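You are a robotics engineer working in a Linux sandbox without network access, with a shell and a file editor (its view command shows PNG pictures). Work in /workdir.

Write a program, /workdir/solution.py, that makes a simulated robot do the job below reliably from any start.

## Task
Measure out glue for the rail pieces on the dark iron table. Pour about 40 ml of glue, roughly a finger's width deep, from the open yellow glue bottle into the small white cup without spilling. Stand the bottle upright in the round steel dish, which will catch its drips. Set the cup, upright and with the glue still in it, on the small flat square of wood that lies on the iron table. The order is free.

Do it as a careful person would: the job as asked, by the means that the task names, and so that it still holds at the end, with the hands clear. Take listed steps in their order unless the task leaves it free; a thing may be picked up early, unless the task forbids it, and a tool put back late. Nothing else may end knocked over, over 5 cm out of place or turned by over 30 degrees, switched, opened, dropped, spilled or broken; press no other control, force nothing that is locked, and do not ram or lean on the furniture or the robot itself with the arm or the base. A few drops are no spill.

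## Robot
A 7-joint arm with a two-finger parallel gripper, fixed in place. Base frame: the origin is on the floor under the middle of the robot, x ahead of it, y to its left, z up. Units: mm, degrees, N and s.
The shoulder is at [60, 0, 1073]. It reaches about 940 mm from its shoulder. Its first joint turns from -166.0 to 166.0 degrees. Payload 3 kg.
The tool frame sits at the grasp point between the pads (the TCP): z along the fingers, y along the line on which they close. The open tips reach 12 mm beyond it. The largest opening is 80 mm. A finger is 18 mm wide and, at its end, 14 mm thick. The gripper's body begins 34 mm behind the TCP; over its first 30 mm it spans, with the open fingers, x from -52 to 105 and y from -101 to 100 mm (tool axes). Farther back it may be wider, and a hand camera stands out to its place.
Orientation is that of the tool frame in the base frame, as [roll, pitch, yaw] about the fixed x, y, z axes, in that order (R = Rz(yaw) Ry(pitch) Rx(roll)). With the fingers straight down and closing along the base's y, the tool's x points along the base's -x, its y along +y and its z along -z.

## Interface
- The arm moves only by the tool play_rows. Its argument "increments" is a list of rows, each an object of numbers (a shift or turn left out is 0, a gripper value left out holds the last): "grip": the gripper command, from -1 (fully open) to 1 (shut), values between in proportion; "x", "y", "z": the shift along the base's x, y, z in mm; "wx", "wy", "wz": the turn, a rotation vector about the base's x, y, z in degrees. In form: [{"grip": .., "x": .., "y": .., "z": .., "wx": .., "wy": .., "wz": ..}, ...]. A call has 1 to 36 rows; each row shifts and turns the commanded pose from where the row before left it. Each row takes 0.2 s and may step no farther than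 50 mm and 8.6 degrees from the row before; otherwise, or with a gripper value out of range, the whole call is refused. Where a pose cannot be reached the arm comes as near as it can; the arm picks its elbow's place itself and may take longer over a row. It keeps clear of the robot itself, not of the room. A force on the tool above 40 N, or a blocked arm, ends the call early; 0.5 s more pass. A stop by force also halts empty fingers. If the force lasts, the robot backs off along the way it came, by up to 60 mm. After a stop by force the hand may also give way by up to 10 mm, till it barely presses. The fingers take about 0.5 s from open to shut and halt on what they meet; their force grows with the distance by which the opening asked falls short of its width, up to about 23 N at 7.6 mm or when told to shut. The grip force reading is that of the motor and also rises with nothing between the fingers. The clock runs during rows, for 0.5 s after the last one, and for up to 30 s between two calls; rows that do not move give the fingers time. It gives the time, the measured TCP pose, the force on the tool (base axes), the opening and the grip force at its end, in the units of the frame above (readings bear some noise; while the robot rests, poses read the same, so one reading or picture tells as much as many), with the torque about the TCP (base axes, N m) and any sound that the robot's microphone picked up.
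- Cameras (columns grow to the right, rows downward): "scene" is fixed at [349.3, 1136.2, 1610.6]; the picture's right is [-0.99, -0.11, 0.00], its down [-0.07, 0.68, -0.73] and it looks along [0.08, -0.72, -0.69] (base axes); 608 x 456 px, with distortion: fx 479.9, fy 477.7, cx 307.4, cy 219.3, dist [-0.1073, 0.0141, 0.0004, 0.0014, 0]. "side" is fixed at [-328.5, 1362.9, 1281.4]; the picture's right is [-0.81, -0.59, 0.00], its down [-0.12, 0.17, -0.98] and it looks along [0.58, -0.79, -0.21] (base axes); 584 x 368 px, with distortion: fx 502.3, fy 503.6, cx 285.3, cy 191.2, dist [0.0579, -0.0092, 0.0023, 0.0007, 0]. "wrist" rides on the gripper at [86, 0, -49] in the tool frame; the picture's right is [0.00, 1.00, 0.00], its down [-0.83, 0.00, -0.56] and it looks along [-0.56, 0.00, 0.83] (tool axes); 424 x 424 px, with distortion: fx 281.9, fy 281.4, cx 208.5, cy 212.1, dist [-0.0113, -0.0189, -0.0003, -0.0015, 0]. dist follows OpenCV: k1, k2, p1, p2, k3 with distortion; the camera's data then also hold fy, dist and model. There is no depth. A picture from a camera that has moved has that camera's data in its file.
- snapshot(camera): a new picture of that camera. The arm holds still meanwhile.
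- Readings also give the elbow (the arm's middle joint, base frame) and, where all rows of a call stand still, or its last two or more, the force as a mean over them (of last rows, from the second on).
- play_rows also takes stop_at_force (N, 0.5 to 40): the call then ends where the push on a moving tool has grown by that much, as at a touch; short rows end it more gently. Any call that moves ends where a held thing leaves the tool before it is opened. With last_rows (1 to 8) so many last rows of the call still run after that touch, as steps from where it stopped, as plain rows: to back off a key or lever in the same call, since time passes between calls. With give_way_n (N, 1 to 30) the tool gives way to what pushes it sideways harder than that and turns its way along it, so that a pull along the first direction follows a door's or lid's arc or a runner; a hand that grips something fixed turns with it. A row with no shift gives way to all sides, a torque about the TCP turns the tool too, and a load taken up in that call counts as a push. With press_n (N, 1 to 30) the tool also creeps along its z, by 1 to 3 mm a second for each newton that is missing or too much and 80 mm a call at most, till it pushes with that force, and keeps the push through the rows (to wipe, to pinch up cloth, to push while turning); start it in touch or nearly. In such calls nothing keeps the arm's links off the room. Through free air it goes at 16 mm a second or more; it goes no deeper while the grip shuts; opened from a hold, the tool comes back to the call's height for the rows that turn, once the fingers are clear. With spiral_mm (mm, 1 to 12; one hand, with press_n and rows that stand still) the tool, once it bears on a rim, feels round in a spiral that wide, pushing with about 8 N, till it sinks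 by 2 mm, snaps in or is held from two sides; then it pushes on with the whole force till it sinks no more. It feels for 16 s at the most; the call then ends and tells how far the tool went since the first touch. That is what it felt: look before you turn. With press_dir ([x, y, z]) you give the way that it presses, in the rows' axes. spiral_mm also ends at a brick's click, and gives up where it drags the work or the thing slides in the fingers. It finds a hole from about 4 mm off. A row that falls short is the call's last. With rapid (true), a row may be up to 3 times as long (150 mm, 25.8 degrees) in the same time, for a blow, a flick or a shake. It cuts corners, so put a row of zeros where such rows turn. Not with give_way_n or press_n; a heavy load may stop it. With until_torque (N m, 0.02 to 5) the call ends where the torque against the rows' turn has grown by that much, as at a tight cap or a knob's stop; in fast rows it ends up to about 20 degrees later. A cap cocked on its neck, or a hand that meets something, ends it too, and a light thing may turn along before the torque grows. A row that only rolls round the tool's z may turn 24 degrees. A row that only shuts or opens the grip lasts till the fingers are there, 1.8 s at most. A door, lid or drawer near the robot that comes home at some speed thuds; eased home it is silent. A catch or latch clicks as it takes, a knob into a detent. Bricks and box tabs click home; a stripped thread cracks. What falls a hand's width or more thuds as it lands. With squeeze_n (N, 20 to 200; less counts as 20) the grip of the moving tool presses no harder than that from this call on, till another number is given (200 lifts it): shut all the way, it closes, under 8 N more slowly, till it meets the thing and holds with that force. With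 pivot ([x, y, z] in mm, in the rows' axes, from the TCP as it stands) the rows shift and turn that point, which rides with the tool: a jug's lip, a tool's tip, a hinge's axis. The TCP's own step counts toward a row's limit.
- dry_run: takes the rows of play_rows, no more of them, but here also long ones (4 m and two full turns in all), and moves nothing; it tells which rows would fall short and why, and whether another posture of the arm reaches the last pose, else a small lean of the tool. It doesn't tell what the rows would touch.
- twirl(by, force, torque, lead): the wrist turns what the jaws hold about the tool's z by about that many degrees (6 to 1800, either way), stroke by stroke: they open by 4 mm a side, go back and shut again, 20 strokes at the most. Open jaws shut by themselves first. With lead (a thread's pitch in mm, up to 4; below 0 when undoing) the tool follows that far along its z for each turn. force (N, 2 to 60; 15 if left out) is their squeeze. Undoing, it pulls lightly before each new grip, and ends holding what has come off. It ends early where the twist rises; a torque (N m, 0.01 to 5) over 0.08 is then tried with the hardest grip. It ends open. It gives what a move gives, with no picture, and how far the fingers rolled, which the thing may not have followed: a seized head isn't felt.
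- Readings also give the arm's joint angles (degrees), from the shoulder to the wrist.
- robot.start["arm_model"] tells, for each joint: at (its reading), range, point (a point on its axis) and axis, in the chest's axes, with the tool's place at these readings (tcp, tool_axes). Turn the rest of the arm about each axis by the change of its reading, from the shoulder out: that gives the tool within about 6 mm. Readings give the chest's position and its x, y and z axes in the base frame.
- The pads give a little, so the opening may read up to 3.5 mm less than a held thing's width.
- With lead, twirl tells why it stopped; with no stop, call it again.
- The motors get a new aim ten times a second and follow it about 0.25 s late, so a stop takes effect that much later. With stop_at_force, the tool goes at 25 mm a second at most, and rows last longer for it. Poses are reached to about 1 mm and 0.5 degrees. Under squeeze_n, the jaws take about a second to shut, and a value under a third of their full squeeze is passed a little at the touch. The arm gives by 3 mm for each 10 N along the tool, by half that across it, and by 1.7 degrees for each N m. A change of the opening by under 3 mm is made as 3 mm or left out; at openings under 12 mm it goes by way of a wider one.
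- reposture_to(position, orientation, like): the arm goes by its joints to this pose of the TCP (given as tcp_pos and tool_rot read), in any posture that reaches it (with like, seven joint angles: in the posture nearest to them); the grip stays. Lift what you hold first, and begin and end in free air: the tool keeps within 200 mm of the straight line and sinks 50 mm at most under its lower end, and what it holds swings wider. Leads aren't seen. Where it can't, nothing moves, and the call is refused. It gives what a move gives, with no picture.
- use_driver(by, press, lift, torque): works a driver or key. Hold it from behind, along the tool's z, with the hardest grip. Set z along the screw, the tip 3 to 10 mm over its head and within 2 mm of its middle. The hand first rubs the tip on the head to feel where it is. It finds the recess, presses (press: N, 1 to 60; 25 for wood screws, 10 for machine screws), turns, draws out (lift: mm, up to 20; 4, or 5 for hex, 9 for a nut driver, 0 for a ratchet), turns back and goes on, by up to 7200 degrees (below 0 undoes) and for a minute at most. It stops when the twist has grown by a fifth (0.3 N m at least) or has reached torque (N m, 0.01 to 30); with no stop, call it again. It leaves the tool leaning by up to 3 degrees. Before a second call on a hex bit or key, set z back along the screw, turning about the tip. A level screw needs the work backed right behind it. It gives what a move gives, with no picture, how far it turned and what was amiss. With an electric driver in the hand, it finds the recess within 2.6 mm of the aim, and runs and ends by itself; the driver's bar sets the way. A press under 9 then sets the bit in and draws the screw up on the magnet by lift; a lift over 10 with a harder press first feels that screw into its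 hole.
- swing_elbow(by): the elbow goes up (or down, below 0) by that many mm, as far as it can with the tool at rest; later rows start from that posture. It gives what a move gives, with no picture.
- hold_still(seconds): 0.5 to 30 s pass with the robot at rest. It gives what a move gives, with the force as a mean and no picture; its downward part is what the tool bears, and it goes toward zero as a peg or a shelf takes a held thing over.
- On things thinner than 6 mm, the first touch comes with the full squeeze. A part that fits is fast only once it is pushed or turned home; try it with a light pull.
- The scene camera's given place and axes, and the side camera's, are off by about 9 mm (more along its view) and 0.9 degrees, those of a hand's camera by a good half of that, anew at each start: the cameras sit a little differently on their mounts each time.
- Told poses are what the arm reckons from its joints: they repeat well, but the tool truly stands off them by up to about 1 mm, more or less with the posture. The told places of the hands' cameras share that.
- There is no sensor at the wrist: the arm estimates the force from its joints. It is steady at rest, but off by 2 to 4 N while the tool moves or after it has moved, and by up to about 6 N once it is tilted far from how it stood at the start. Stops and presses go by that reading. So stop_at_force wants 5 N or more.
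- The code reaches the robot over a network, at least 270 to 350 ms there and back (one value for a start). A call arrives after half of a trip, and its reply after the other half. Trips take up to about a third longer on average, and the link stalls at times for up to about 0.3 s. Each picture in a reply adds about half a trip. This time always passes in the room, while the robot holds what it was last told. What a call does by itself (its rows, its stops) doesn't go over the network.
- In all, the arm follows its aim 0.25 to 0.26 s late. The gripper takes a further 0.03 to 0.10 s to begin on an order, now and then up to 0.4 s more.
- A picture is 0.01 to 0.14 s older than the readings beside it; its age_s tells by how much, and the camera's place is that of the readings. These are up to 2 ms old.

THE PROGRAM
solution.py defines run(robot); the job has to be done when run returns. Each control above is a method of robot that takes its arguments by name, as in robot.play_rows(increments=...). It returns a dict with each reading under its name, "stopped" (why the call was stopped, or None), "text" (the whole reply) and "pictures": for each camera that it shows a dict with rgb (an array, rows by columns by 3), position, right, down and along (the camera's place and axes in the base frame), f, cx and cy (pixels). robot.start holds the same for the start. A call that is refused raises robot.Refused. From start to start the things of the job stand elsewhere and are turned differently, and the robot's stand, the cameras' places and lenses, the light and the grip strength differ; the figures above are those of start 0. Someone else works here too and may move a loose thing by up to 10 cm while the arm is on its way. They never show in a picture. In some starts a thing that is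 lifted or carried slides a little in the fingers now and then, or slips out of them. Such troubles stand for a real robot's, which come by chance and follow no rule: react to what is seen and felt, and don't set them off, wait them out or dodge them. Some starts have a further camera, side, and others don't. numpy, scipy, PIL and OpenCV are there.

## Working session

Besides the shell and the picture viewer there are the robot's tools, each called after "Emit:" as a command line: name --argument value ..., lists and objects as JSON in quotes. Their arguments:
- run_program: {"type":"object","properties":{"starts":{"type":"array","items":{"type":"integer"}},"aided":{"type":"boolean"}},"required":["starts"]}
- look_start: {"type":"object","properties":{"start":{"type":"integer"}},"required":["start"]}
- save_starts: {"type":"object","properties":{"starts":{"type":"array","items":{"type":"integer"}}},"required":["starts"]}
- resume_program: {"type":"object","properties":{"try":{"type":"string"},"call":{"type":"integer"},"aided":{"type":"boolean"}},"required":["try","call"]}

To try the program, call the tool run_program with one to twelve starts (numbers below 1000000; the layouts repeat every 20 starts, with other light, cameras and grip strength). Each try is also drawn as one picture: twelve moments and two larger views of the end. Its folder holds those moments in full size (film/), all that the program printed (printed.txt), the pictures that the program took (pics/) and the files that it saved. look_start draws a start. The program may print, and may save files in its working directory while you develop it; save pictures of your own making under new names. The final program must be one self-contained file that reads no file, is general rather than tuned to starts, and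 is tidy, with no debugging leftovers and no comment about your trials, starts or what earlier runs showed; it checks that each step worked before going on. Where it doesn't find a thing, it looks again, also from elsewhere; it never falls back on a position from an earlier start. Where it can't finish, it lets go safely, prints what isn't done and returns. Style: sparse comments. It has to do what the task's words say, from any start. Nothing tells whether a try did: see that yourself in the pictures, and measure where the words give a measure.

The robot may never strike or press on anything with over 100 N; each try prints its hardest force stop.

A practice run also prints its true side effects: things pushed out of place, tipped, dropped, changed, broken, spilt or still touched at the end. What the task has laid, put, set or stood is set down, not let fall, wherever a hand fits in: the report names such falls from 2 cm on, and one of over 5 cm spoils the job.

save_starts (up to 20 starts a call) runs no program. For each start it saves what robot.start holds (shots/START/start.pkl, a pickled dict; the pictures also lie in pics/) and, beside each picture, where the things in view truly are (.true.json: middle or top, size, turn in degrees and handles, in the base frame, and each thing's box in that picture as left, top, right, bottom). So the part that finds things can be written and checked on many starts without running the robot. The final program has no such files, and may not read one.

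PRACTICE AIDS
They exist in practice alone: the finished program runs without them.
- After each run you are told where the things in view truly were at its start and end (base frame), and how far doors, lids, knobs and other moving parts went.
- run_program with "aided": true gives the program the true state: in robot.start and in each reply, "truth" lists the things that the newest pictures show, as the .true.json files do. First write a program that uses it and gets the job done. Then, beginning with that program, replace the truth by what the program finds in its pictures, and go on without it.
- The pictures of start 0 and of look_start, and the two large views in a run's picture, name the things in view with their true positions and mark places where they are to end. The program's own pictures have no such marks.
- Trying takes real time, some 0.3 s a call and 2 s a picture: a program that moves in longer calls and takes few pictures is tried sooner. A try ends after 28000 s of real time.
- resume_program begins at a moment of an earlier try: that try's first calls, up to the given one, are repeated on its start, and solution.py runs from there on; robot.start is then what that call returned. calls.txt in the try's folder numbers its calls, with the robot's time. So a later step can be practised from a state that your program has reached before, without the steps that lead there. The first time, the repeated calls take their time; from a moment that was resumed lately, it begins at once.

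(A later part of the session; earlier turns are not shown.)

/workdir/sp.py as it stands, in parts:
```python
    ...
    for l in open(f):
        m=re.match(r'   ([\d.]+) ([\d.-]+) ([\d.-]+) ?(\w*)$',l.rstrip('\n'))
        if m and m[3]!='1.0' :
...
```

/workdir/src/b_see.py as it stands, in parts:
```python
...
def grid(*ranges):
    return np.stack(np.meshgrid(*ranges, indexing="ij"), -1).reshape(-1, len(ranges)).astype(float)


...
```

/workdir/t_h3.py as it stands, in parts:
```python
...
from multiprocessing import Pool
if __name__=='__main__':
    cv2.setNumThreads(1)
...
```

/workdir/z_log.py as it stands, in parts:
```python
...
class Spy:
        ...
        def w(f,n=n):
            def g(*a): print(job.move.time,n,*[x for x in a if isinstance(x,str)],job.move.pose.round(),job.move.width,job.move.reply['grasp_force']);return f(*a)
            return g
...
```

View /workdir/v/a.png

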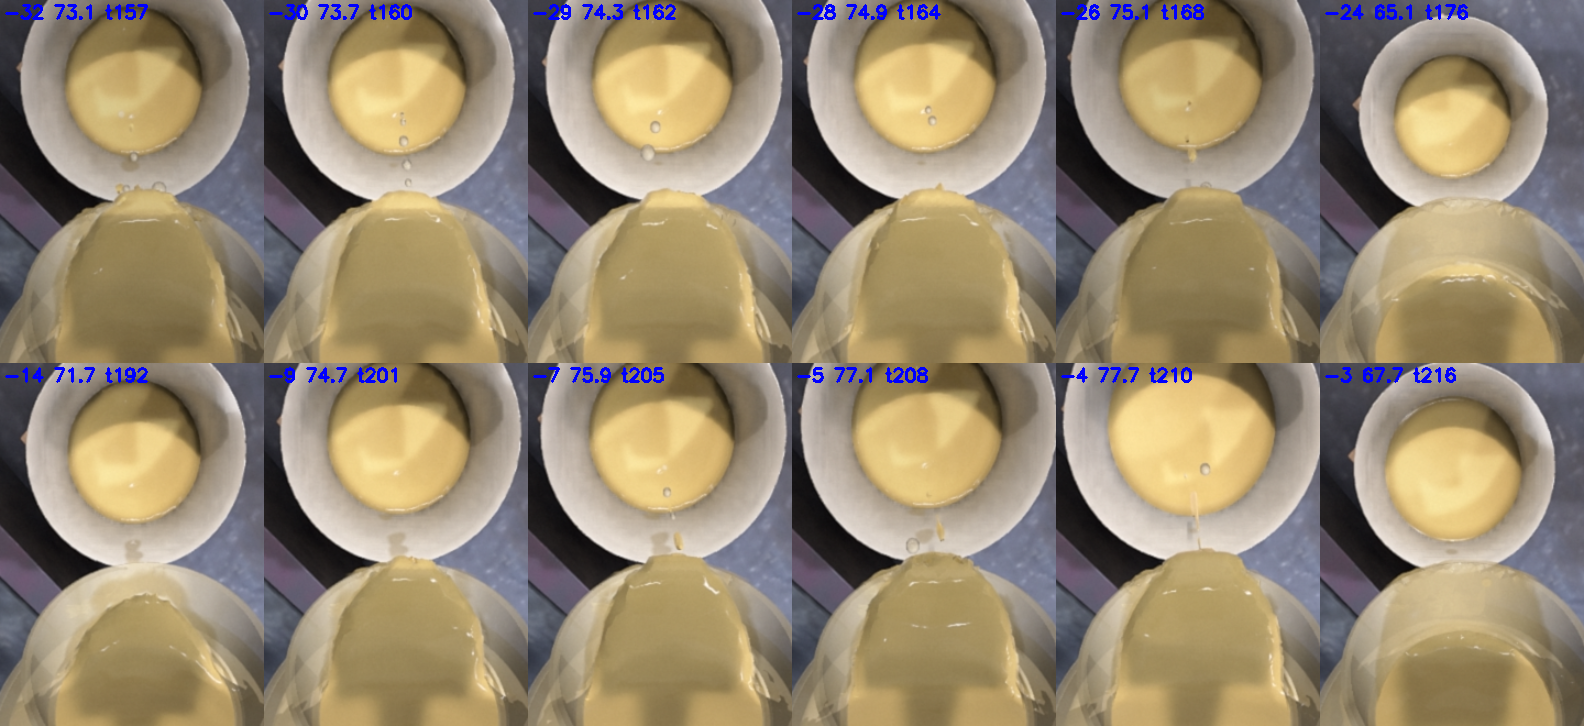

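```bash
cd /workdir; cat > pm.py <<'E'
from dev import *
import re
def pours(pat):
    for f in sorted(glob.glob(f'runs/{pat}/out.txt')):
        o=[];on=False;hp=14;h0=None
        for l in open(f):
            m=re.match(r'   ([\d.]+) ([\d.-]+) ([\d.-]+) ?(\w*)$',l.rstrip('\n'))
            if l.startswith('   hold'): hp=float(l.split()[-1])
            if 'trickle' in l: on=True
            if re.match(r'[\d.]+ put bottle',l) and on: break
            if m and on: o.append((float(m[1]),float(m[2])+hp,float(m[3]),hp))
        if o: yield f.split('/')[1],np.array(o)
def cells(R=31,r=14.5):
    z,x=grid(np.arange(2.5,168,1),np.arange(-31,31.1,.5)).T;rad=np.interp(z,(0,135,148,168),(R,R,r,r));w=2*np.sqrt(np.maximum(rad**2-x**2,0))*.5/1000
    return z[w>0]-168,x[w>0]-r,w[w>0]
Z,X,W=cells()
def kept(t,head=0):
    h=Z*np.cos(np.radians(t))-X*np.sin(np.radians(t));return (W*np.clip((head-h)/1+.5,0,1)).sum()
if __name__=='__main__':
    print([(t,round(kept(t))) for t in range(55,96,3)])
    for n,o in pours('01[034]_*'):
        if np.ptp(o[o[:,2]>0,3])>.6: continue
        k=o[:,1].argmax();v=o[:,2];top=np.maximum.accumulate(o[:,1])-14
        J=[i for i in range(1,k+1) if v[i]>v[:i].max()+3.5]+[len(v)-1]
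        print(n[2:].replace('start',''),' '.join(f'{top[i]:.1f}:{v[i]:.0f}({kept(top[i])+v[i]:.0f})' for i in J))
E
python pm.py
```

```text
[(55, 405), (58, 397), (61, 388), (64, 377), (67, 363), (70, 345), (73, 321), (76, 287), (79, 245), (82, 202), (85, 158), (88, 115), (91, 76), (94, 42)]
0_10 71.7:8(340) 72.4:16(342) 74.5:24(329) 75.9:32(320) 75.9:39(327)
0_13 70.7:4(345) 71.4:11(346) 71.4:16(351) 74.2:28(336) 76.3:44(326)
0_15 72.3:7(334) 75.1:19(317) 77.2:30(301) 77.9:39(300)
0_17 84.2:7(176) 84.9:13(172) 84.9:17(176) 86.3:24(163) 88.4:35(145) 89.1:40(141) 89.1:47(148)
0_18 74.8:6(307) 75.5:11(304) 78.3:33(288) 79.0:42(287) 79.0:38(283)
3_112 72.6:6(331) 73.2:12(331) 73.2:16(335) 75.6:28(319) 76.2:36(320)
3_114 87.3:7(132) 87.9:13(130) 89.1:18(118) 93.9:32(75) 94.5:40(78)
3_208 73.3:7(325) 73.9:12(324) 73.9:17(329) 76.9:34(309) 76.9:38(313)
3_209 76.3:6(289) 78.7:25(275) 79.9:31(263) 80.5:37(260) 80.5:47(271)
3_210 74.1:8(318) 74.7:14(317) 75.9:31(319) 75.9:38(326)
3_211 84.9:12(171) 84.9:18(177) 87.9:33(149) 87.9:40(157)
4_300 70.0:19(364) 73.0:26(347) 77.6:56(321) 77.6:58(323)
4_301 82.8:6(196) 82.8:13(203) 82.8:20(210) 82.8:25(215) 85.2:35(190) 85.2:41(196)
4_302 80.4:7(232) 80.4:12(237) 82.2:24(223) 85.8:47(194) 85.8:53(199)
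4_303 73.5:12(328) 75.9:27(315) 75.9:32(320) 77.7:41(305) 77.7:46(310)
4_304 78.3:8(263) 78.3:15(270) 81.3:28(240) 82.5:38(232) 82.5:46(240)
4_306 79.2:8(251) 80.4:22(247) 81.0:32(248) 82.8:43(233) 82.8:46(236)
4_307 78.9:4(250) 80.7:18(238) 82.5:28(222) 82.5:38(232)
4_315 66.8:8(372) 66.8:14(378) 68.6:21(375) 73.4:36(353) 73.4:38(355)
4_316 81.4:7(217) 81.4:12(223) 82.6:18(211) 82.6:22(215) 84.4:31(197) 84.4:39(206)
4_317 74.9:12(312) 74.9:16(316) 77.3:24(294) 79.1:39(283)
4_318 82.7:11(203) 82.7:16(207) 84.5:29(194) 85.7:36(184) 85.7:41(189)
4_319 72.9:10(331) 72.9:14(336) 75.3:27(322) 77.1:42(314)
```

```bash
cd /workdir; ls; wc -l src/*.py z_log.py; cat src/a_model.py src/g_job.py
```

```text
__pycache__
ba.py
ba14.pkl
carve.py
dev.py
exp1.py
exp2.py
exp3.py
f.txt
f1.txt
f2.txt
fake.py
ft.sh
keep_010.py
keep_011.py
keep_013.py
keep_014.py
kin.py
lay.pkl
lib.py
meas.py
mont.py
ortho.py
ov.py
pics
pm.py
runs
shots
showlog.py
sm.pkl
so.py
solution.py
sp.py
src
start0
surv.pkl
t_b.py
t_b2.py
t_bind.py
t_c.py
t_c2.py
t_cb.py
t_close.py
t_cup.py
t_dbg.py
t_g2.py
t_g3.py
t_gauge.py
t_h2.py
t_h3.py
t_held.py
t_lay.py
t_p.py
t_prep.py
t_reg.py
t_rev.py
t_seek.py
t_th.py
t_v.py
tab.py
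v
vol.py
wire.py
z_aided.py
z_log.py
  232 src/a_model.py
  206 src/b_see.py
  149 src/bb_things.py
  112 src/c_plan.py
   77 src/d_move.py
   57 src/e_grasp.py
  236 src/f_eyes.py
  447 src/g_job.py
   61 z_log.py
 1577 total
"""Sets the cup on the wooden square, pours 40 ml of glue into it and stands the bottle in the dish.

Units are mm and degrees. A pose is [x, y, z, heading, lean, pitch] of the TCP: pitch 0 has the
fingers level and the camera on top, pitch 90 has them straight down.
"""
import contextlib
import copy
import itertools
from typing import Callable, NamedTuple

import cv2
import numpy as np
from scipy import ndimage
from scipy.optimize import brentq, least_squares
from scipy.spatial.transform import Rotation

TABLE = 860.0
BOTTLE_R, BOTTLE_H, SHOULDER_H, NECK_H, NECK_R = 32.0, 168.0, 135.0, 148.0, 16.0
CUP_R, CUP_FOOT_R, CUP_H, CUP_FLOOR, CUP_WALL = 41.1, 31.4, 52.5, 2.5, 1.0
DISH_R, DISH_H, DISH_FLOOR_R, DISH_FLOOR = 75.0, 41.5, 62.0, 14.0
JAR_R, JAR_H = 36.0, 86.0
WOOD_L, WOOD_W, WOOD_H = 85.0, 70.0, 19.5
GRIP_PITCH, GRIP_BACK, GRIP_HEIGHT, HIGHEST_GRIP = 14.0, 3.0, 100.0, 119.0  # on the bottle
CUP_OPENING, FULL_OPENING = 40.0, 80.0
WANTED_ML = 40.0
PUDDLE_ML = 18.0  # thick glue needs this much to cover the floor of the cup
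DRY_TILT = 50.0  # even a full bottle does not run at this tilt
POUR_SPAN = 8.0  # this much more tilt after the first glue is always enough
AFTER_FLOW = 1.5  # seconds of flow that still arrive once the bottle is being tipped back

# The saw's furniture as x, y and z ranges, from where the fence crosses the table's front edge.
FURNITURE = np.array([
    [(-75, 1100), (-1100, 714), (700, TABLE)],  # table and front rail
    [(0, 760), (-59, 59), (800, 922)],  # fence
    [(-85, 0), (-38, 38), (800, 924)],
    [(575, 1100), (-1000, 620), (922, 947)],  # clamped panel
    [(352, 1200), (201, 215), (975, 1009)],  # clamp bars, each with its jaw
    [(540, 588), (182, 234), (922, 1045)],
    [(352, 1200), (-627, -613), (975, 1009)],
    [(540, 588), (-646, -594), (922, 1045)],
    [(352, 560), (-211, -197), (888, 922)],
    [(540, 580), (-230, -178), (860, 970)],
    [(352, 560), (556, 570), (888, 922)],
    [(540, 580), (537, 589), (860, 970)],
], float)

CAMERA_AT, CAMERA_ALONG = np.array([86.0, 0.0, -49.0]), np.array([-0.56, 0.0, 0.83])
UP = np.array([0.0, 0.0, 1.0])
LEVEL_TOOL = np.array([[0.0, 0.0, 1.0], [0.0, -1.0, 0.0], [1.0, 0.0, 0.0]])


class Trouble(Exception):
    """A step did not work."""


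class Blocked(Trouble):
    """No safe move was found."""


class Gone(Trouble):
    """A thing is nowhere to be seen."""


def unit(angle):
    a = np.radians(angle)
    return np.stack([np.cos(a), np.sin(a), 0 * a], -1)


def yaw_matrix(angle):
    return Rotation.from_euler("z", angle, degrees=True).as_matrix()


def swing_matrix(angle):
    return Rotation.from_euler("y", angle, degrees=True).as_matrix()


def wrap(angle):
    return (angle + 180) % 360 - 180


def norm(v):
    return np.linalg.norm(v, axis=-1)


def bearing(v):
    return np.degrees(np.arctan2(v[..., 1], v[..., 0]))


def axes_of(pose):
    angles = np.asarray(pose, float)[..., 3:]
    turn = Rotation.from_euler("ZXY", angles.reshape(-1, 3), degrees=True).as_matrix()
    return (turn @ LEVEL_TOOL).reshape(angles.shape[:-1] + (3, 3))


def pose_of(position, axes):
    return np.r_[position, Rotation.from_matrix(axes @ LEVEL_TOOL.T).as_euler("ZXY", degrees=True)]


def raised(pose, by):
    pose = np.array(pose, float)
    pose[..., 2] += by
    return pose


def between(poses, counts):
    """Poses along a polyline, with a given number of steps on each leg."""
    legs = [np.linspace(a, b, n + 1, axis=-2)[..., 1:, :] for a, b, n in zip(poses, poses[1:], counts)]
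    return np.concatenate(legs, -2)


def hand_balls(opening):
    """Spheres (x, y, z, radius) that cover the hand, in the tool frame."""
    balls = [(0, y, -56, 22) for y in np.linspace(-80, 80, 9)]
    balls += [(0, y, -94, 32) for y in np.linspace(-72, 72, 6)]
    balls += [(-35, y, z, 20) for y in (-7, 7) for z in (-58, -80)]
    balls += [(97, 0, -65, 24), (70, 0, -80, 10), (50, 0, -92, 12), (0, 75, -128, 16), (-43, -43, -122, 28)]
    for side in (-1, 1):
        balls += [(0, side * (opening / 2 + out), z, r)
                  for out, z, r in ((7, 4, 9), (8, -6, 10), (15, -20, 11), (17, -32, 11))]
    return np.array(balls, float)


def ring_balls(radius, height, ball, count=10):
    centres = (radius - ball) * unit(np.arange(count) * 360 / count) + height * UP
    return np.c_[centres, np.full(count, ball)]


BOTTLE_BALLS = np.r_[[(0, 0, h, BOTTLE_R) for h in (32, 52, 72, 92, 112)], ring_balls(BOTTLE_R + 1, 4, 5),
                     ring_balls(BOTTLE_R + 1, SHOULDER_H - 3, 5), ring_balls(NECK_R + 1, BOTTLE_H - 3, 4, 6)]
CUP_BALLS = np.r_[[(0, 0, 30, 30)], ring_balls(CUP_FOOT_R + 1, 4, 5), ring_balls(CUP_R + 2, CUP_H - 5, 6)]


def carried(balls, position, axes):
    centres = balls[:, :3] @ np.swapaxes(axes, -1, -2) + position[..., None, :]
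    return np.concatenate([centres, np.broadcast_to(balls[:, 3:], centres.shape[:-1] + (1,))], -1)


class Arm:
    """Kinematics for many postures at once."""

    def __init__(self, start):
        model, chest = start["arm_model"], np.array(start["chest position"])
        self.at, self.limits = np.array(model["at"]), np.array(model["range"])
        self.points = np.array(model["point"]) + chest
        self.axes = np.array(model["axis"]) / norm(np.array(model["axis"]))[:, None]
        self.tcp = np.array(model["tcp"]) + chest
        self.tool = Rotation.from_matrix(np.array(model["tool_axes"]).T).as_matrix()
        self.shoulder = self.points[0]
        self.cross = np.array([np.cross(np.eye(3), axis) for axis in self.axes])

    def forward(self, q):
        a = np.radians(q - self.at)[..., None, None]
        turns = np.eye(3) + np.sin(a) * self.cross + (1 - np.cos(a)) * (self.cross @ self.cross)
        frame, shift = np.broadcast_to(np.eye(3), q.shape[:-1] + (3, 3)), 0.0
        points, axes = [], []
        for i in range(7):
            points.append(frame @ self.points[i] + shift)
            axes.append(frame @ self.axes[i])
            frame = frame @ turns[..., i, :, :]
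            shift = points[-1] - frame @ self.points[i]
        return frame @ self.tcp + shift, frame @ self.tool, np.stack(points, -2), np.stack(axes, -2)

    def solve(self, q, poses, rounds):
        """The nearest postures that reach the poses, and by how many mm they miss."""
        goal = axes_of(poses)
        for _ in range(rounds):
            tcp, tool, points, axes = self.forward(q)
            turn = Rotation.from_matrix(goal @ np.swapaxes(tool, 1, 2)).as_rotvec()
            error = np.c_[(poses[:, :3] - tcp) / 300, turn]
            jt = np.concatenate([np.cross(axes, tcp[:, None] - points) / 300, axes], -1)
            step = (jt @ np.linalg.solve(np.swapaxes(jt, 1, 2) @ jt + 1e-3 * np.eye(6), error[..., None]))[..., 0]
            step /= np.maximum(1, np.abs(step).max(1, keepdims=True) / 0.3)
            q = np.clip(q + np.degrees(step), *self.limits.T)
        return q, 300 * norm(error)

    def follow(self, q, paths):
        q = np.broadcast_to(q, (len(paths), 7))
        postures, miss = [], 0
        for i in range(paths.shape[1]):
            q, error = self.solve(q, paths[:, i], 4)
            postures.append(q)
            miss = np.maximum(miss, error)
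        return np.stack(postures, 1), miss

    def strain(self, q):
        """Zero for an easy posture; grows near a joint's end, a straight wrist or elbow or a locked shoulder."""
        room = np.minimum(q - self.limits[:, 0], self.limits[:, 1] - q)
        cost = (np.maximum(0, 1 - room / 22) ** 2).sum(-1) * 2
        cost += np.maximum(0, 1 - np.abs(q[..., 1]) / 18) * np.maximum(0, 50 - np.abs(np.abs(q[..., 2]) - 90)) / 22
        return cost + np.maximum(0, (30 - q[..., 5]) / 15) ** 2 + np.maximum(0, (45 - q[..., 3]) / 20) ** 2

    def balls(self, q):
        _, _, points, axes = self.forward(q)
        wrist, fore, hinge, along = points[..., 4, :], axes[..., 4, :], axes[..., 5, :], axes[..., 6, :]
        head = points[..., 6, :] - 107 * along
        spheres = [(wrist - back * fore + side * hinge, r) for back, side, r in (
            (384, 0, 65), (330, 0, 58), (270, 0, 58), (200, 45, 52), (140, 75, 42), (70, 85, 42),
            (0, 78, 56), (0, 20, 52), (0, -22, 52))]
        spheres += [((wrist + head) / 2, 50)] + [(head + d * along, 48) for d in (-38, 0, 38, 68)]
        return np.stack([np.concatenate([c, np.full(c.shape[:-1] + (1,), r)], -1) for c, r in spheres], -2)


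class Room:
    """The furniture, placed in the base frame, and upright cylinders (x, y, radius, top)."""

    def __init__(self, origin, yaw):
        self.origin, self.yaw, self.frame = np.r_[origin[:2], 0.0], yaw, yaw_matrix(yaw)

    def to_base(self, points):
        return np.asarray(points, float) @ self.frame.T + self.origin

    def to_table(self, points):
        return (np.asarray(points, float) - self.origin) @ self.frame

    def overhead_bars(self):
        return [self.to_base(grid((x[0] - 3, 600), y + (-3, 3), z + (-3, 3))) for x, y, z in FURNITURE[[4, 6]]]

    def clearance(self, balls, cylinders, table=True):
        """The least gap of each set of spheres (the last axis but one) to anything."""
        centres, radii = balls[..., :3].astype(np.float32), balls[..., 3].astype(np.float32)
        local = self.to_table(centres).astype(np.float32)
        gap = np.full(radii.shape, 1e3, np.float32)
        flat = local.reshape(-1, 3)
        boxes = FURNITURE[0 if table else 1:].astype(np.float32)
        for box in boxes[((boxes[..., 0] < flat.max(0) + 110) & (boxes[..., 1] > flat.min(0) - 110)).all(1)]:
            out = [np.maximum(np.maximum(low - local[..., i], local[..., i] - high), 0)
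                   for i, (low, high) in enumerate(box)]
            gap = np.minimum(gap, np.sqrt(out[0] ** 2 + out[1] ** 2 + out[2] ** 2))
        for x, y, radius, top in cylinders:
            out = np.maximum(np.hypot(centres[..., 0] - x, centres[..., 1] - y) - radius, 0)
            gap = np.minimum(gap, np.hypot(out, np.maximum(centres[..., 2] - top, 0)))
        return (gap - radii).min(-1)


class Job:
    SAFE_HEIGHT = 1210.0
    STATIONS = ((270, 200, 135), (300, 150, 195), (300, 20, 250), (150, 300, 180), (420, 120, 150),
                (420, -100, 220), (300, 450, 130), (150, 0, 240))

    def __init__(self, robot):
        self.move, self.arm = Mover(robot), Arm(robot.start)
        self.eyes = Eyes(robot, self.move, self.arm)
        self.planner = self.held = self.hold = self.heading = self.lips = None
        self.vacated, self.crowded, self.regrips = [], False, 0
        self.tilt, self.dry_tilt, self.poured, self.pours = 0.0, DRY_TILT, 0.0, 0

    def obstacles(self, *left_out):
        return self.eyes.cylinders(self.held, *left_out)

    def ways_up(self):
        above = raised(self.move.pose, max(0, self.SAFE_HEIGHT - self.move.pose[2]))
        return np.array([above, backed(above, 60)])

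    def reach(self, ways, cost, opening, target=None, wanted=25):
        """Takes the empty hand to the start of the best of these approaches and returns that approach."""
        cost = cost + self.planner.hand_cost(ways, hand_balls(opening), self.obstacles(target), wanted)
        ranked = np.argsort(cost)[:np.isfinite(cost).sum()]
        for first in range(0, min(len(ranked), 160), 40):
            some = ranked[first:first + 40]
            way = self.reach_any(ways[some], cost[some], opening)
            if way is not None:
                return way
        raise Blocked(f"there is no clear way to the {target or 'next viewpoint'}")

    def reach_any(self, ways, cost, opening):
        move, planner, things = self.move, self.planner, self.obstacles()
        wide = max(opening, move.width)
        direct, corners, q = planner.routes(move.pose, move.q, ways[:, 0], wide, things)
        direct += cost + planner.arm_cost(q, ways, things)[0] + 5 * move.cramped
        if direct.min() > cost.min() + 1:
            tops = raised(ways[:, 0], np.maximum(0, self.SAFE_HEIGHT - ways[:, 0, 2]))
            rising, ways_up, q = planner.routes(move.pose, move.q, self.ways_up(), wide, things)
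            other, postures = planner.repostures(q[rising.argmin()], tops, ways, wide, things)
            other += cost + rising.min() + 0.7
            if other.min() < direct.min():
                with contextlib.suppress(Blocked):
                    move.go(ways_up[rising.argmin()], opening=opening)
                if move.pose[2] < self.SAFE_HEIGHT - 60:
                    raise Blocked("the hand does not get clear of the table")
                move.reposture(tops[other.argmin()], postures[other.argmin()])
                move.go(ways[other.argmin(), 0])
                return ways[other.argmin()]
        if not np.isfinite(direct.min()):
            return None
        move.go(corners[direct.argmin()], opening=opening)
        return ways[direct.argmin()]

    def visit(self, poses, cost=0.0):
        """Goes to the best of these poses in free air, if any can be reached."""
        try:
            self.reach(poses[:, None], cost, FULL_OPENING, wanted=60)
        except Blocked:
            return False
        return True

    def view_table(self, stations):
        """Wrist pictures of the table, each station being a point on it and a heading, in its frame."""
        room, views = self.planner.room, []
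        for x, y, heading in stations:
            poses = camera_poses(room.to_base([x, y, TABLE]), (450, 390), room.yaw + heading + np.array([0, -25, 25]),
                                 (68, 80))
            if self.visit(poses, np.abs(poses[:, 3] - poses[0, 3]) / 80 + norm(poses - poses[0]) / 500):
                views.append(self.eyes.wrist())
        return views

    def survey(self):
        move, eyes, views = self.move, self.eyes, []
        ahead = bearing(eyes.scene_middle() - self.arm.shoulder)
        side = np.sign(wrap(bearing(move.pose - np.r_[self.arm.shoulder, 0, 0, 0]) - ahead)) or 1
        for turn in side * np.array([22, -22, -60, 60]):
            move.go([*(self.arm.shoulder + 400 * unit(ahead + turn))[:2], 1290, 180 + ahead + 0.3 * turn, 0, 92])
            views.append(eyes.wrist())
            if len(views) > 1 and eyes.find_room(views):
                break
        else:
            raise Trouble("the iron table was not found")
< truncated lines 393-422 >
....move, self.eyes
        with contextlib.suppress(Trouble):
            for pose in way[1:]:
                move.go(pose, 18)
                if wary and not eyes.confirms(name):
                    break
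            else:
                move.set_opening(0)
                if THINGS[name].gripped(move.width) and (not wary or eyes.confirms(name)):
                    return True
                move.set_opening(THINGS[name].opening)
        move.go(way[0], 18)
        return False

    def take(self, name):
        move, at, failures = self.move, self.eyes.at, 0
        for _ in range(6):
            place = at[name]
            if name == "cup":
                way = self.reach(*cup_grips(place), CUP_OPENING, name)
            else:
                way = self.reach(*bottle_grips(place, bearing(place - self.arm.shoulder)), FULL_OPENING, name, 16)
            if self.settled(name):
                way[:, :3] += at[name] - place
                if self.close_in(name, way, failures < 2):
                    break
                failures += self.settled(name)
        else:
            self.eyes.lose(name)
            raise Trouble(f"could not grip the {name}")
        self.held, self.hold = name, Hold(move.pose, at[name], THINGS[name].balls)
        if at[name][2] < TABLE + 5:
            self.vacated.insert(0, at[name])
        lifts = np.tile(raised(move.pose, 12), (9, 1))
        lifts[1:, :3] += 6 * unit(np.arange(0, 360, 45.0))
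        move.go(self.planner.freest(lifts, np.r_[hand_balls(move.width), self.hold.balls], self.obstacles()), 12)
        self.check_hold()
        if self.needs_new_grip():
            self.set_back(at[name])
            self.take(name)

    def needs_new_grip(self):
        """Tells whether the bottle has slid so far that its shoulder is close to the pads."""
        slid = self.held == "bottle" and self.hold.height > HIGHEST_GRIP and self.regrips < 3
        self.regrips += slid
        return slid

    def holding(self):
        return THINGS[self.held].gripped(self.move.width)

    def check_hold(self):
        if not self.holding():
            raise Trouble(f"the {self.held} left the fingers")
        if self.held == "bottle":
            self.eyes.update_hold(self.hold)

    def carry(self, corners):
        self.move.go(corners[:2], 18, 5)
        self.move.go(corners[[1, 1, 2, 3, 4]], 25, 5.5)
        self.check_hold()

    def hover(self, place, support=None):
        """Brings the held thing over a place, in a way that leaves room to set it down and withdraw."""
        move, planner, hold = self.move, self.planner, self.hold
        below = self.eyes.cylinders(*set(THINGS) - {support})
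        for step in (12.0, 3.0):
            headings = move.pose[3] + np.arange(-180, 180, step)
            downs = hold.pose_for(place, headings)
            overs = raised(downs, 50)
            paths = np.concatenate([approaches(overs, downs), between([downs, *self.withdrawal(downs)], (1, 3))], 1)
            cost, corners, q = planner.routes(move.pose, move.q, overs, move.width, self.obstacles(support), hold, below)
            cost += planner.hand_cost(paths, hand_balls(THINGS[self.held].opening), self.obstacles(), 16)
            cost += planner.hand_cost(paths[:, :6], hold.balls, self.obstacles(support), 3, table=False)
            cost += planner.arm_cost(q, paths, self.obstacles())[0]
            if np.isfinite(cost.min()):
                self.carry(corners[cost.argmin()])
                return headings[cost.argmin()]
        raise Blocked(f"there is no clear way for the {self.held} to the {support or 'table'}")

    def withdrawal(self, poses):
        if self.held == "cup":
            return [(poses + out_of_cup(poses)) / 2, out_of_cup(poses)]
        return [backed(poses, 16), backed(poses, 28, 85)]

    def lower(self, height):
        """Goes down by touch to a little under this height of the TCP. Tells whether it met something."""
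        move = self.move
        for force in (6, 9, 13):
            drops = np.arange(2, max(move.aim[2] - height + 8, 3), 2)
            touched = not move.play([raised(move.aim, -drop) for drop in drops], stop_at_force=force)
            if not touched or move.pose[2] < height + 4 or not self.holding():
                break
        return touched

    def set_down(self, place, heading, support=None):
        """Lowers the held thing and lets go if it stands as it should. Tells whether it did."""
        move, down = self.move, self.hold.pose_for(place, heading)
        for height in (50, 32):
            move.go(raised(down, height), 18, 4)
            if support and not self.settled(support):
                return False
        stands = self.lower(down[2]) and move.pose[2] < down[2] + 17
        if not self.holding():
            raise Trouble(f"the {self.held} left the fingers")
        moved = support and self.eyes.review(support, self.held, self.hold).get(support, np.inf) > 9
        if stands and not moved:
            self.eyes.at[self.held] = place
            self.let_go()
            return True
        move.go(raised(down, 50), 18)
        if not moved or support in self.eyes.missing():
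            self.eyes.lose(support)
            raise Trouble(f"the {self.held} did not come to stand where it should")
        return False

    def set_back(self, place):
        self.lower(self.hold.pose_for(place, 0)[2])
        self.let_go()

    def let_go(self):
        self.move.set_opening(THINGS[self.held].opening)
        corners, self.held, self.hold = self.withdrawal(self.move.aim), None, None
        self.move.go(corners, 18)

    def put(self, name):
        support = THINGS[name].support
        if self.held != name:
            self.take(name)
        for _ in range(4):
            seat = self.eyes.seat(support)
            if self.set_down(seat, self.hover(seat, support), support):
                self.settled(name)
                return
        raise Trouble(f"the {support} does not stay in one place")

    def go_to_pour(self):
        move, planner, things, cup = self.move, self.planner, self.obstacles(), self.eyes.at["cup"]
        for step in (12.0, 4.0):
            headings = np.arange(0, 360, step)
            lips = pour_lips(planner.room, self.hold, cup, headings, things)
            arcs, fall = self.hold.pose_for(lips, headings[:, None], TILTS, LIP), lips[:, -5, 2] - cup[2] - CUP_H
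            cost, corners, q = planner.routes(move.pose, move.q, arcs[:, 0], move.width, things, self.hold)
            cost += planner.arm_cost(q, arcs, things)[0] + np.where(fall < 130, fall / 25, np.inf)
            if np.isfinite(cost.min()):
                self.heading, self.lips = headings[cost.argmin()], lips[cost.argmin()]
                return self.carry(corners[cost.argmin()])
        raise Blocked("there is no room to pour")

    def tipped(self, tilts):
        lips = np.stack([np.interp(tilts, TILTS, column) for column in self.lips.T], -1)
        return self.hold.pose_for(lips, self.heading, tilts, LIP)

    def tip_to(self, tilt, rate=4.0):
        """Tips the bottle with its lip over the cup, by about rate degrees a row."""
        offset = self.move.aim - self.tipped(self.tilt)
        offset[3] = wrap(offset[3])
        count = int(max(abs(tilt - self.tilt) / rate, norm(offset) / 6) + 1)
        poses = self.tipped(np.linspace(self.tilt, tilt, count + 1)) + offset * np.linspace(1, 0, count + 1)[:, None]
        done = self.move.play(poses[1:])
        self.tilt = self.move.aim[5] - self.hold.pitch
        if not done:
            raise Trouble(f"tipping was stopped: {self.move.reply['stopped']}")

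    def gauge(self):
        """Measures the glue in the cup and keeps the bottle's lip aimed at the cup."""
        cup = self.eyes.at["cup"]
        volume = self.eyes.gauge(self.hold)
        self.lips = self.lips + self.eyes.at["cup"] - cup
        self.tilt = self.move.aim[5] - self.hold.pitch
        return volume

    def pour(self):
        if self.held != "bottle":
            self.take("bottle")
        for _ in range(4):
            self.go_to_pour()
            if self.needs_new_grip():
                return self.put_aside()
            if self.settled("cup"):
                break
        else:
            raise Trouble("the cup does not stay in one place")
        self.tip_to(DRY_TILT)
        while self.short_of_glue(5):
            self.gauge()
            self.tip_to(self.dry_tilt, 3)
            self.trickle()
            self.pours += 1
            self.dry_tilt = self.tilt - 7
            self.tip_to(self.tilt - 10)
            self.move.wait(3)
            self.poured = self.eyes.steady_gauge(self.hold) or self.poured
        self.tip_to(0)

    def trickle(self):
        """Tips the bottle further, slowly, until enough glue is on its way."""
        before, log, blind, limit = self.poured, [], 0, TILTS[-1]
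        for _ in range(90):
            volume = self.gauge()
            if volume is None or log and volume < log[-1][1] - 10:
                blind += self.tilt > DRY_TILT + 10
                if blind > 2:
                    self.eyes.lose("cup")
                    raise Trouble("cannot see into the cup")
                if not blind:
                    self.tip_to(self.tilt + 1.5)
                continue
            blind, self.poured = 0, volume
            log.append((self.move.time, volume))
            flow = max([0.0] + [np.polyfit(*np.array(log[-count:]).T, 1)[0] for count in (3, 5) if len(log) > 2])
            if volume > before + 6:
                limit = min(limit, self.tilt + POUR_SPAN)
            if volume + AFTER_FLOW * flow >= WANTED_ML - 1 or self.tilt > limit - 0.1 and flow < 0.2:
                return
            self.tip_to(min(self.tilt + (1.5 if volume < 1 else 0.6 * (flow < 1.3)), limit))

    def short_of_glue(self, by=6):
        return self.poured < WANTED_ML - by and self.pours < 4

    def inspect(self, name, distance, turns=np.arange(-90, 91, 30)):
        """Looks at a thing from close by."""
        middle = self.eyes.at[name] + THINGS[name].height / 2 * UP
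        poses = camera_poses(middle, (distance, distance + 60), self.move.pose[3] + turns, (34, 46, 60))
        self.visit(poses, poses[:, 5] / 30)
        self.settled(name)

    def undone(self):
        eyes = self.eyes
        checks = (("the cup is not on the wood", self.held != "cup" and eyes.stands_on("cup", "wood")),
                  (f"the cup holds {self.poured:.0f} ml of glue", -6 <= self.poured - WANTED_ML <= 10),
                  ("the bottle is not in the dish", self.held != "bottle" and eyes.stands_on("bottle", "dish")))
        return [text for text, done in checks if not done]

    def next_step(self):
        bottle_away = self.held != "bottle" and self.eyes.stands_on("bottle", "dish")
        if self.held == "cup" or not self.eyes.stands_on("cup", "wood"):
            bottle_first = self.held == "bottle" or self.crowded and not self.held and not bottle_away
            return lambda: self.put("bottle" if bottle_first else "cup")
        if self.short_of_glue():
            return self.pour
        return None if bottle_away else lambda: self.put("bottle")

    def check_result(self):
        """Tells whether a last look from close by leaves nothing to do."""
        self.inspect("bottle", 300)
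        volumes = [self.poured]
        for turns in (np.arange(-90, 91, 30), np.array([-90, -60, 60, 90])):
            self.inspect("cup", 210, turns)
            volume = self.eyes.steady_gauge()
            if volume is not None:
                volumes.append(volume)
                if abs(volume - self.poured) < 4:
                    break
        self.poured = float(np.median(volumes))
        return self.next_step() is None

    def lose_held(self):
        """Notes that the held thing will have to be looked for, under the hand."""
        self.eyes.at[self.held] = np.r_[(self.move.pose[:3] + axes_of(self.move.pose) @ self.hold.foot)[:2], TABLE]
        self.eyes.lose(self.held)

    def recover(self, keep_holding):
        """Rights the bottle and, unless the next step can go on with what is held, frees the hand."""
        if not self.held:
            ways_out = np.array([backed(self.move.pose, *way) for way in ((10, 10), (0, 40), (45, 25), (30, 90))])
            with contextlib.suppress(Blocked):
                self.move.go(self.planner.freest(ways_out, hand_balls(self.move.width), self.obstacles()), 12)
        elif not self.holding():
            self.lose_held()
            if self.move.width > NECK_R and self.tilt < 1:  # the fingers have caught the bottle's neck
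                self.lower(TABLE + NECK_H + 10)
            self.tilt = 0.0
            self.let_go()
        else:
            if self.tilt > 1:
                self.tip_to(0)
            if not keep_holding:
                self.put_aside()

    def put_aside(self):
        """Stands the bottle in the dish, or else sets the held thing on a spot that is known to be free."""
        spots = [(place, None) for place in self.vacated]
        if self.held == "bottle" and "dish" in self.eyes.at:
            spots.insert(0, (self.eyes.seat("dish"), "dish"))
        for place, support in spots:
            with contextlib.suppress(Blocked):
                if self.set_down(place, self.hover(place, support), support):
                    return
        raise Blocked(f"there is nowhere to put the {self.held}")

    def work(self):
        self.survey()
        setback = None
        for _ in range(18):
            try:
                if setback or self.eyes.missing():
                    self.recover(keep_holding=not isinstance(setback, Blocked) and not self.eyes.missing())
                self.locate()
                step, setback = self.next_step(), None
                if step:
                    step()
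                elif self.check_result():
                    return
            except Gone:
                raise
            except Trouble as trouble:
                print(f"Trying again: {trouble}.")
                self.crowded |= isinstance(trouble, Blocked)
                setback = trouble
        raise Trouble("too many things went wrong")

    def leave(self):
        """Ends with the hand empty and clear of everything."""
        with contextlib.suppress(Trouble):
            if self.held:
                self.recover(keep_holding=False)
        with contextlib.suppress(Trouble):
            if self.held:
                self.lose_held()
                self.set_back(TABLE * UP)
        with contextlib.suppress(Trouble):
            if self.planner:
                self.visit(self.ways_up())


def run(robot):
    job = Job(robot)
    try:
        job.work()
    except Trouble as trouble:
        print(f"Giving up: {trouble}.")
        job.leave()
    undone = job.undone()
    print("Not done: " + "; ".join(undone) + "." if undone else f"Done, with about {job.poured:.0f} ml in the cup.")
```

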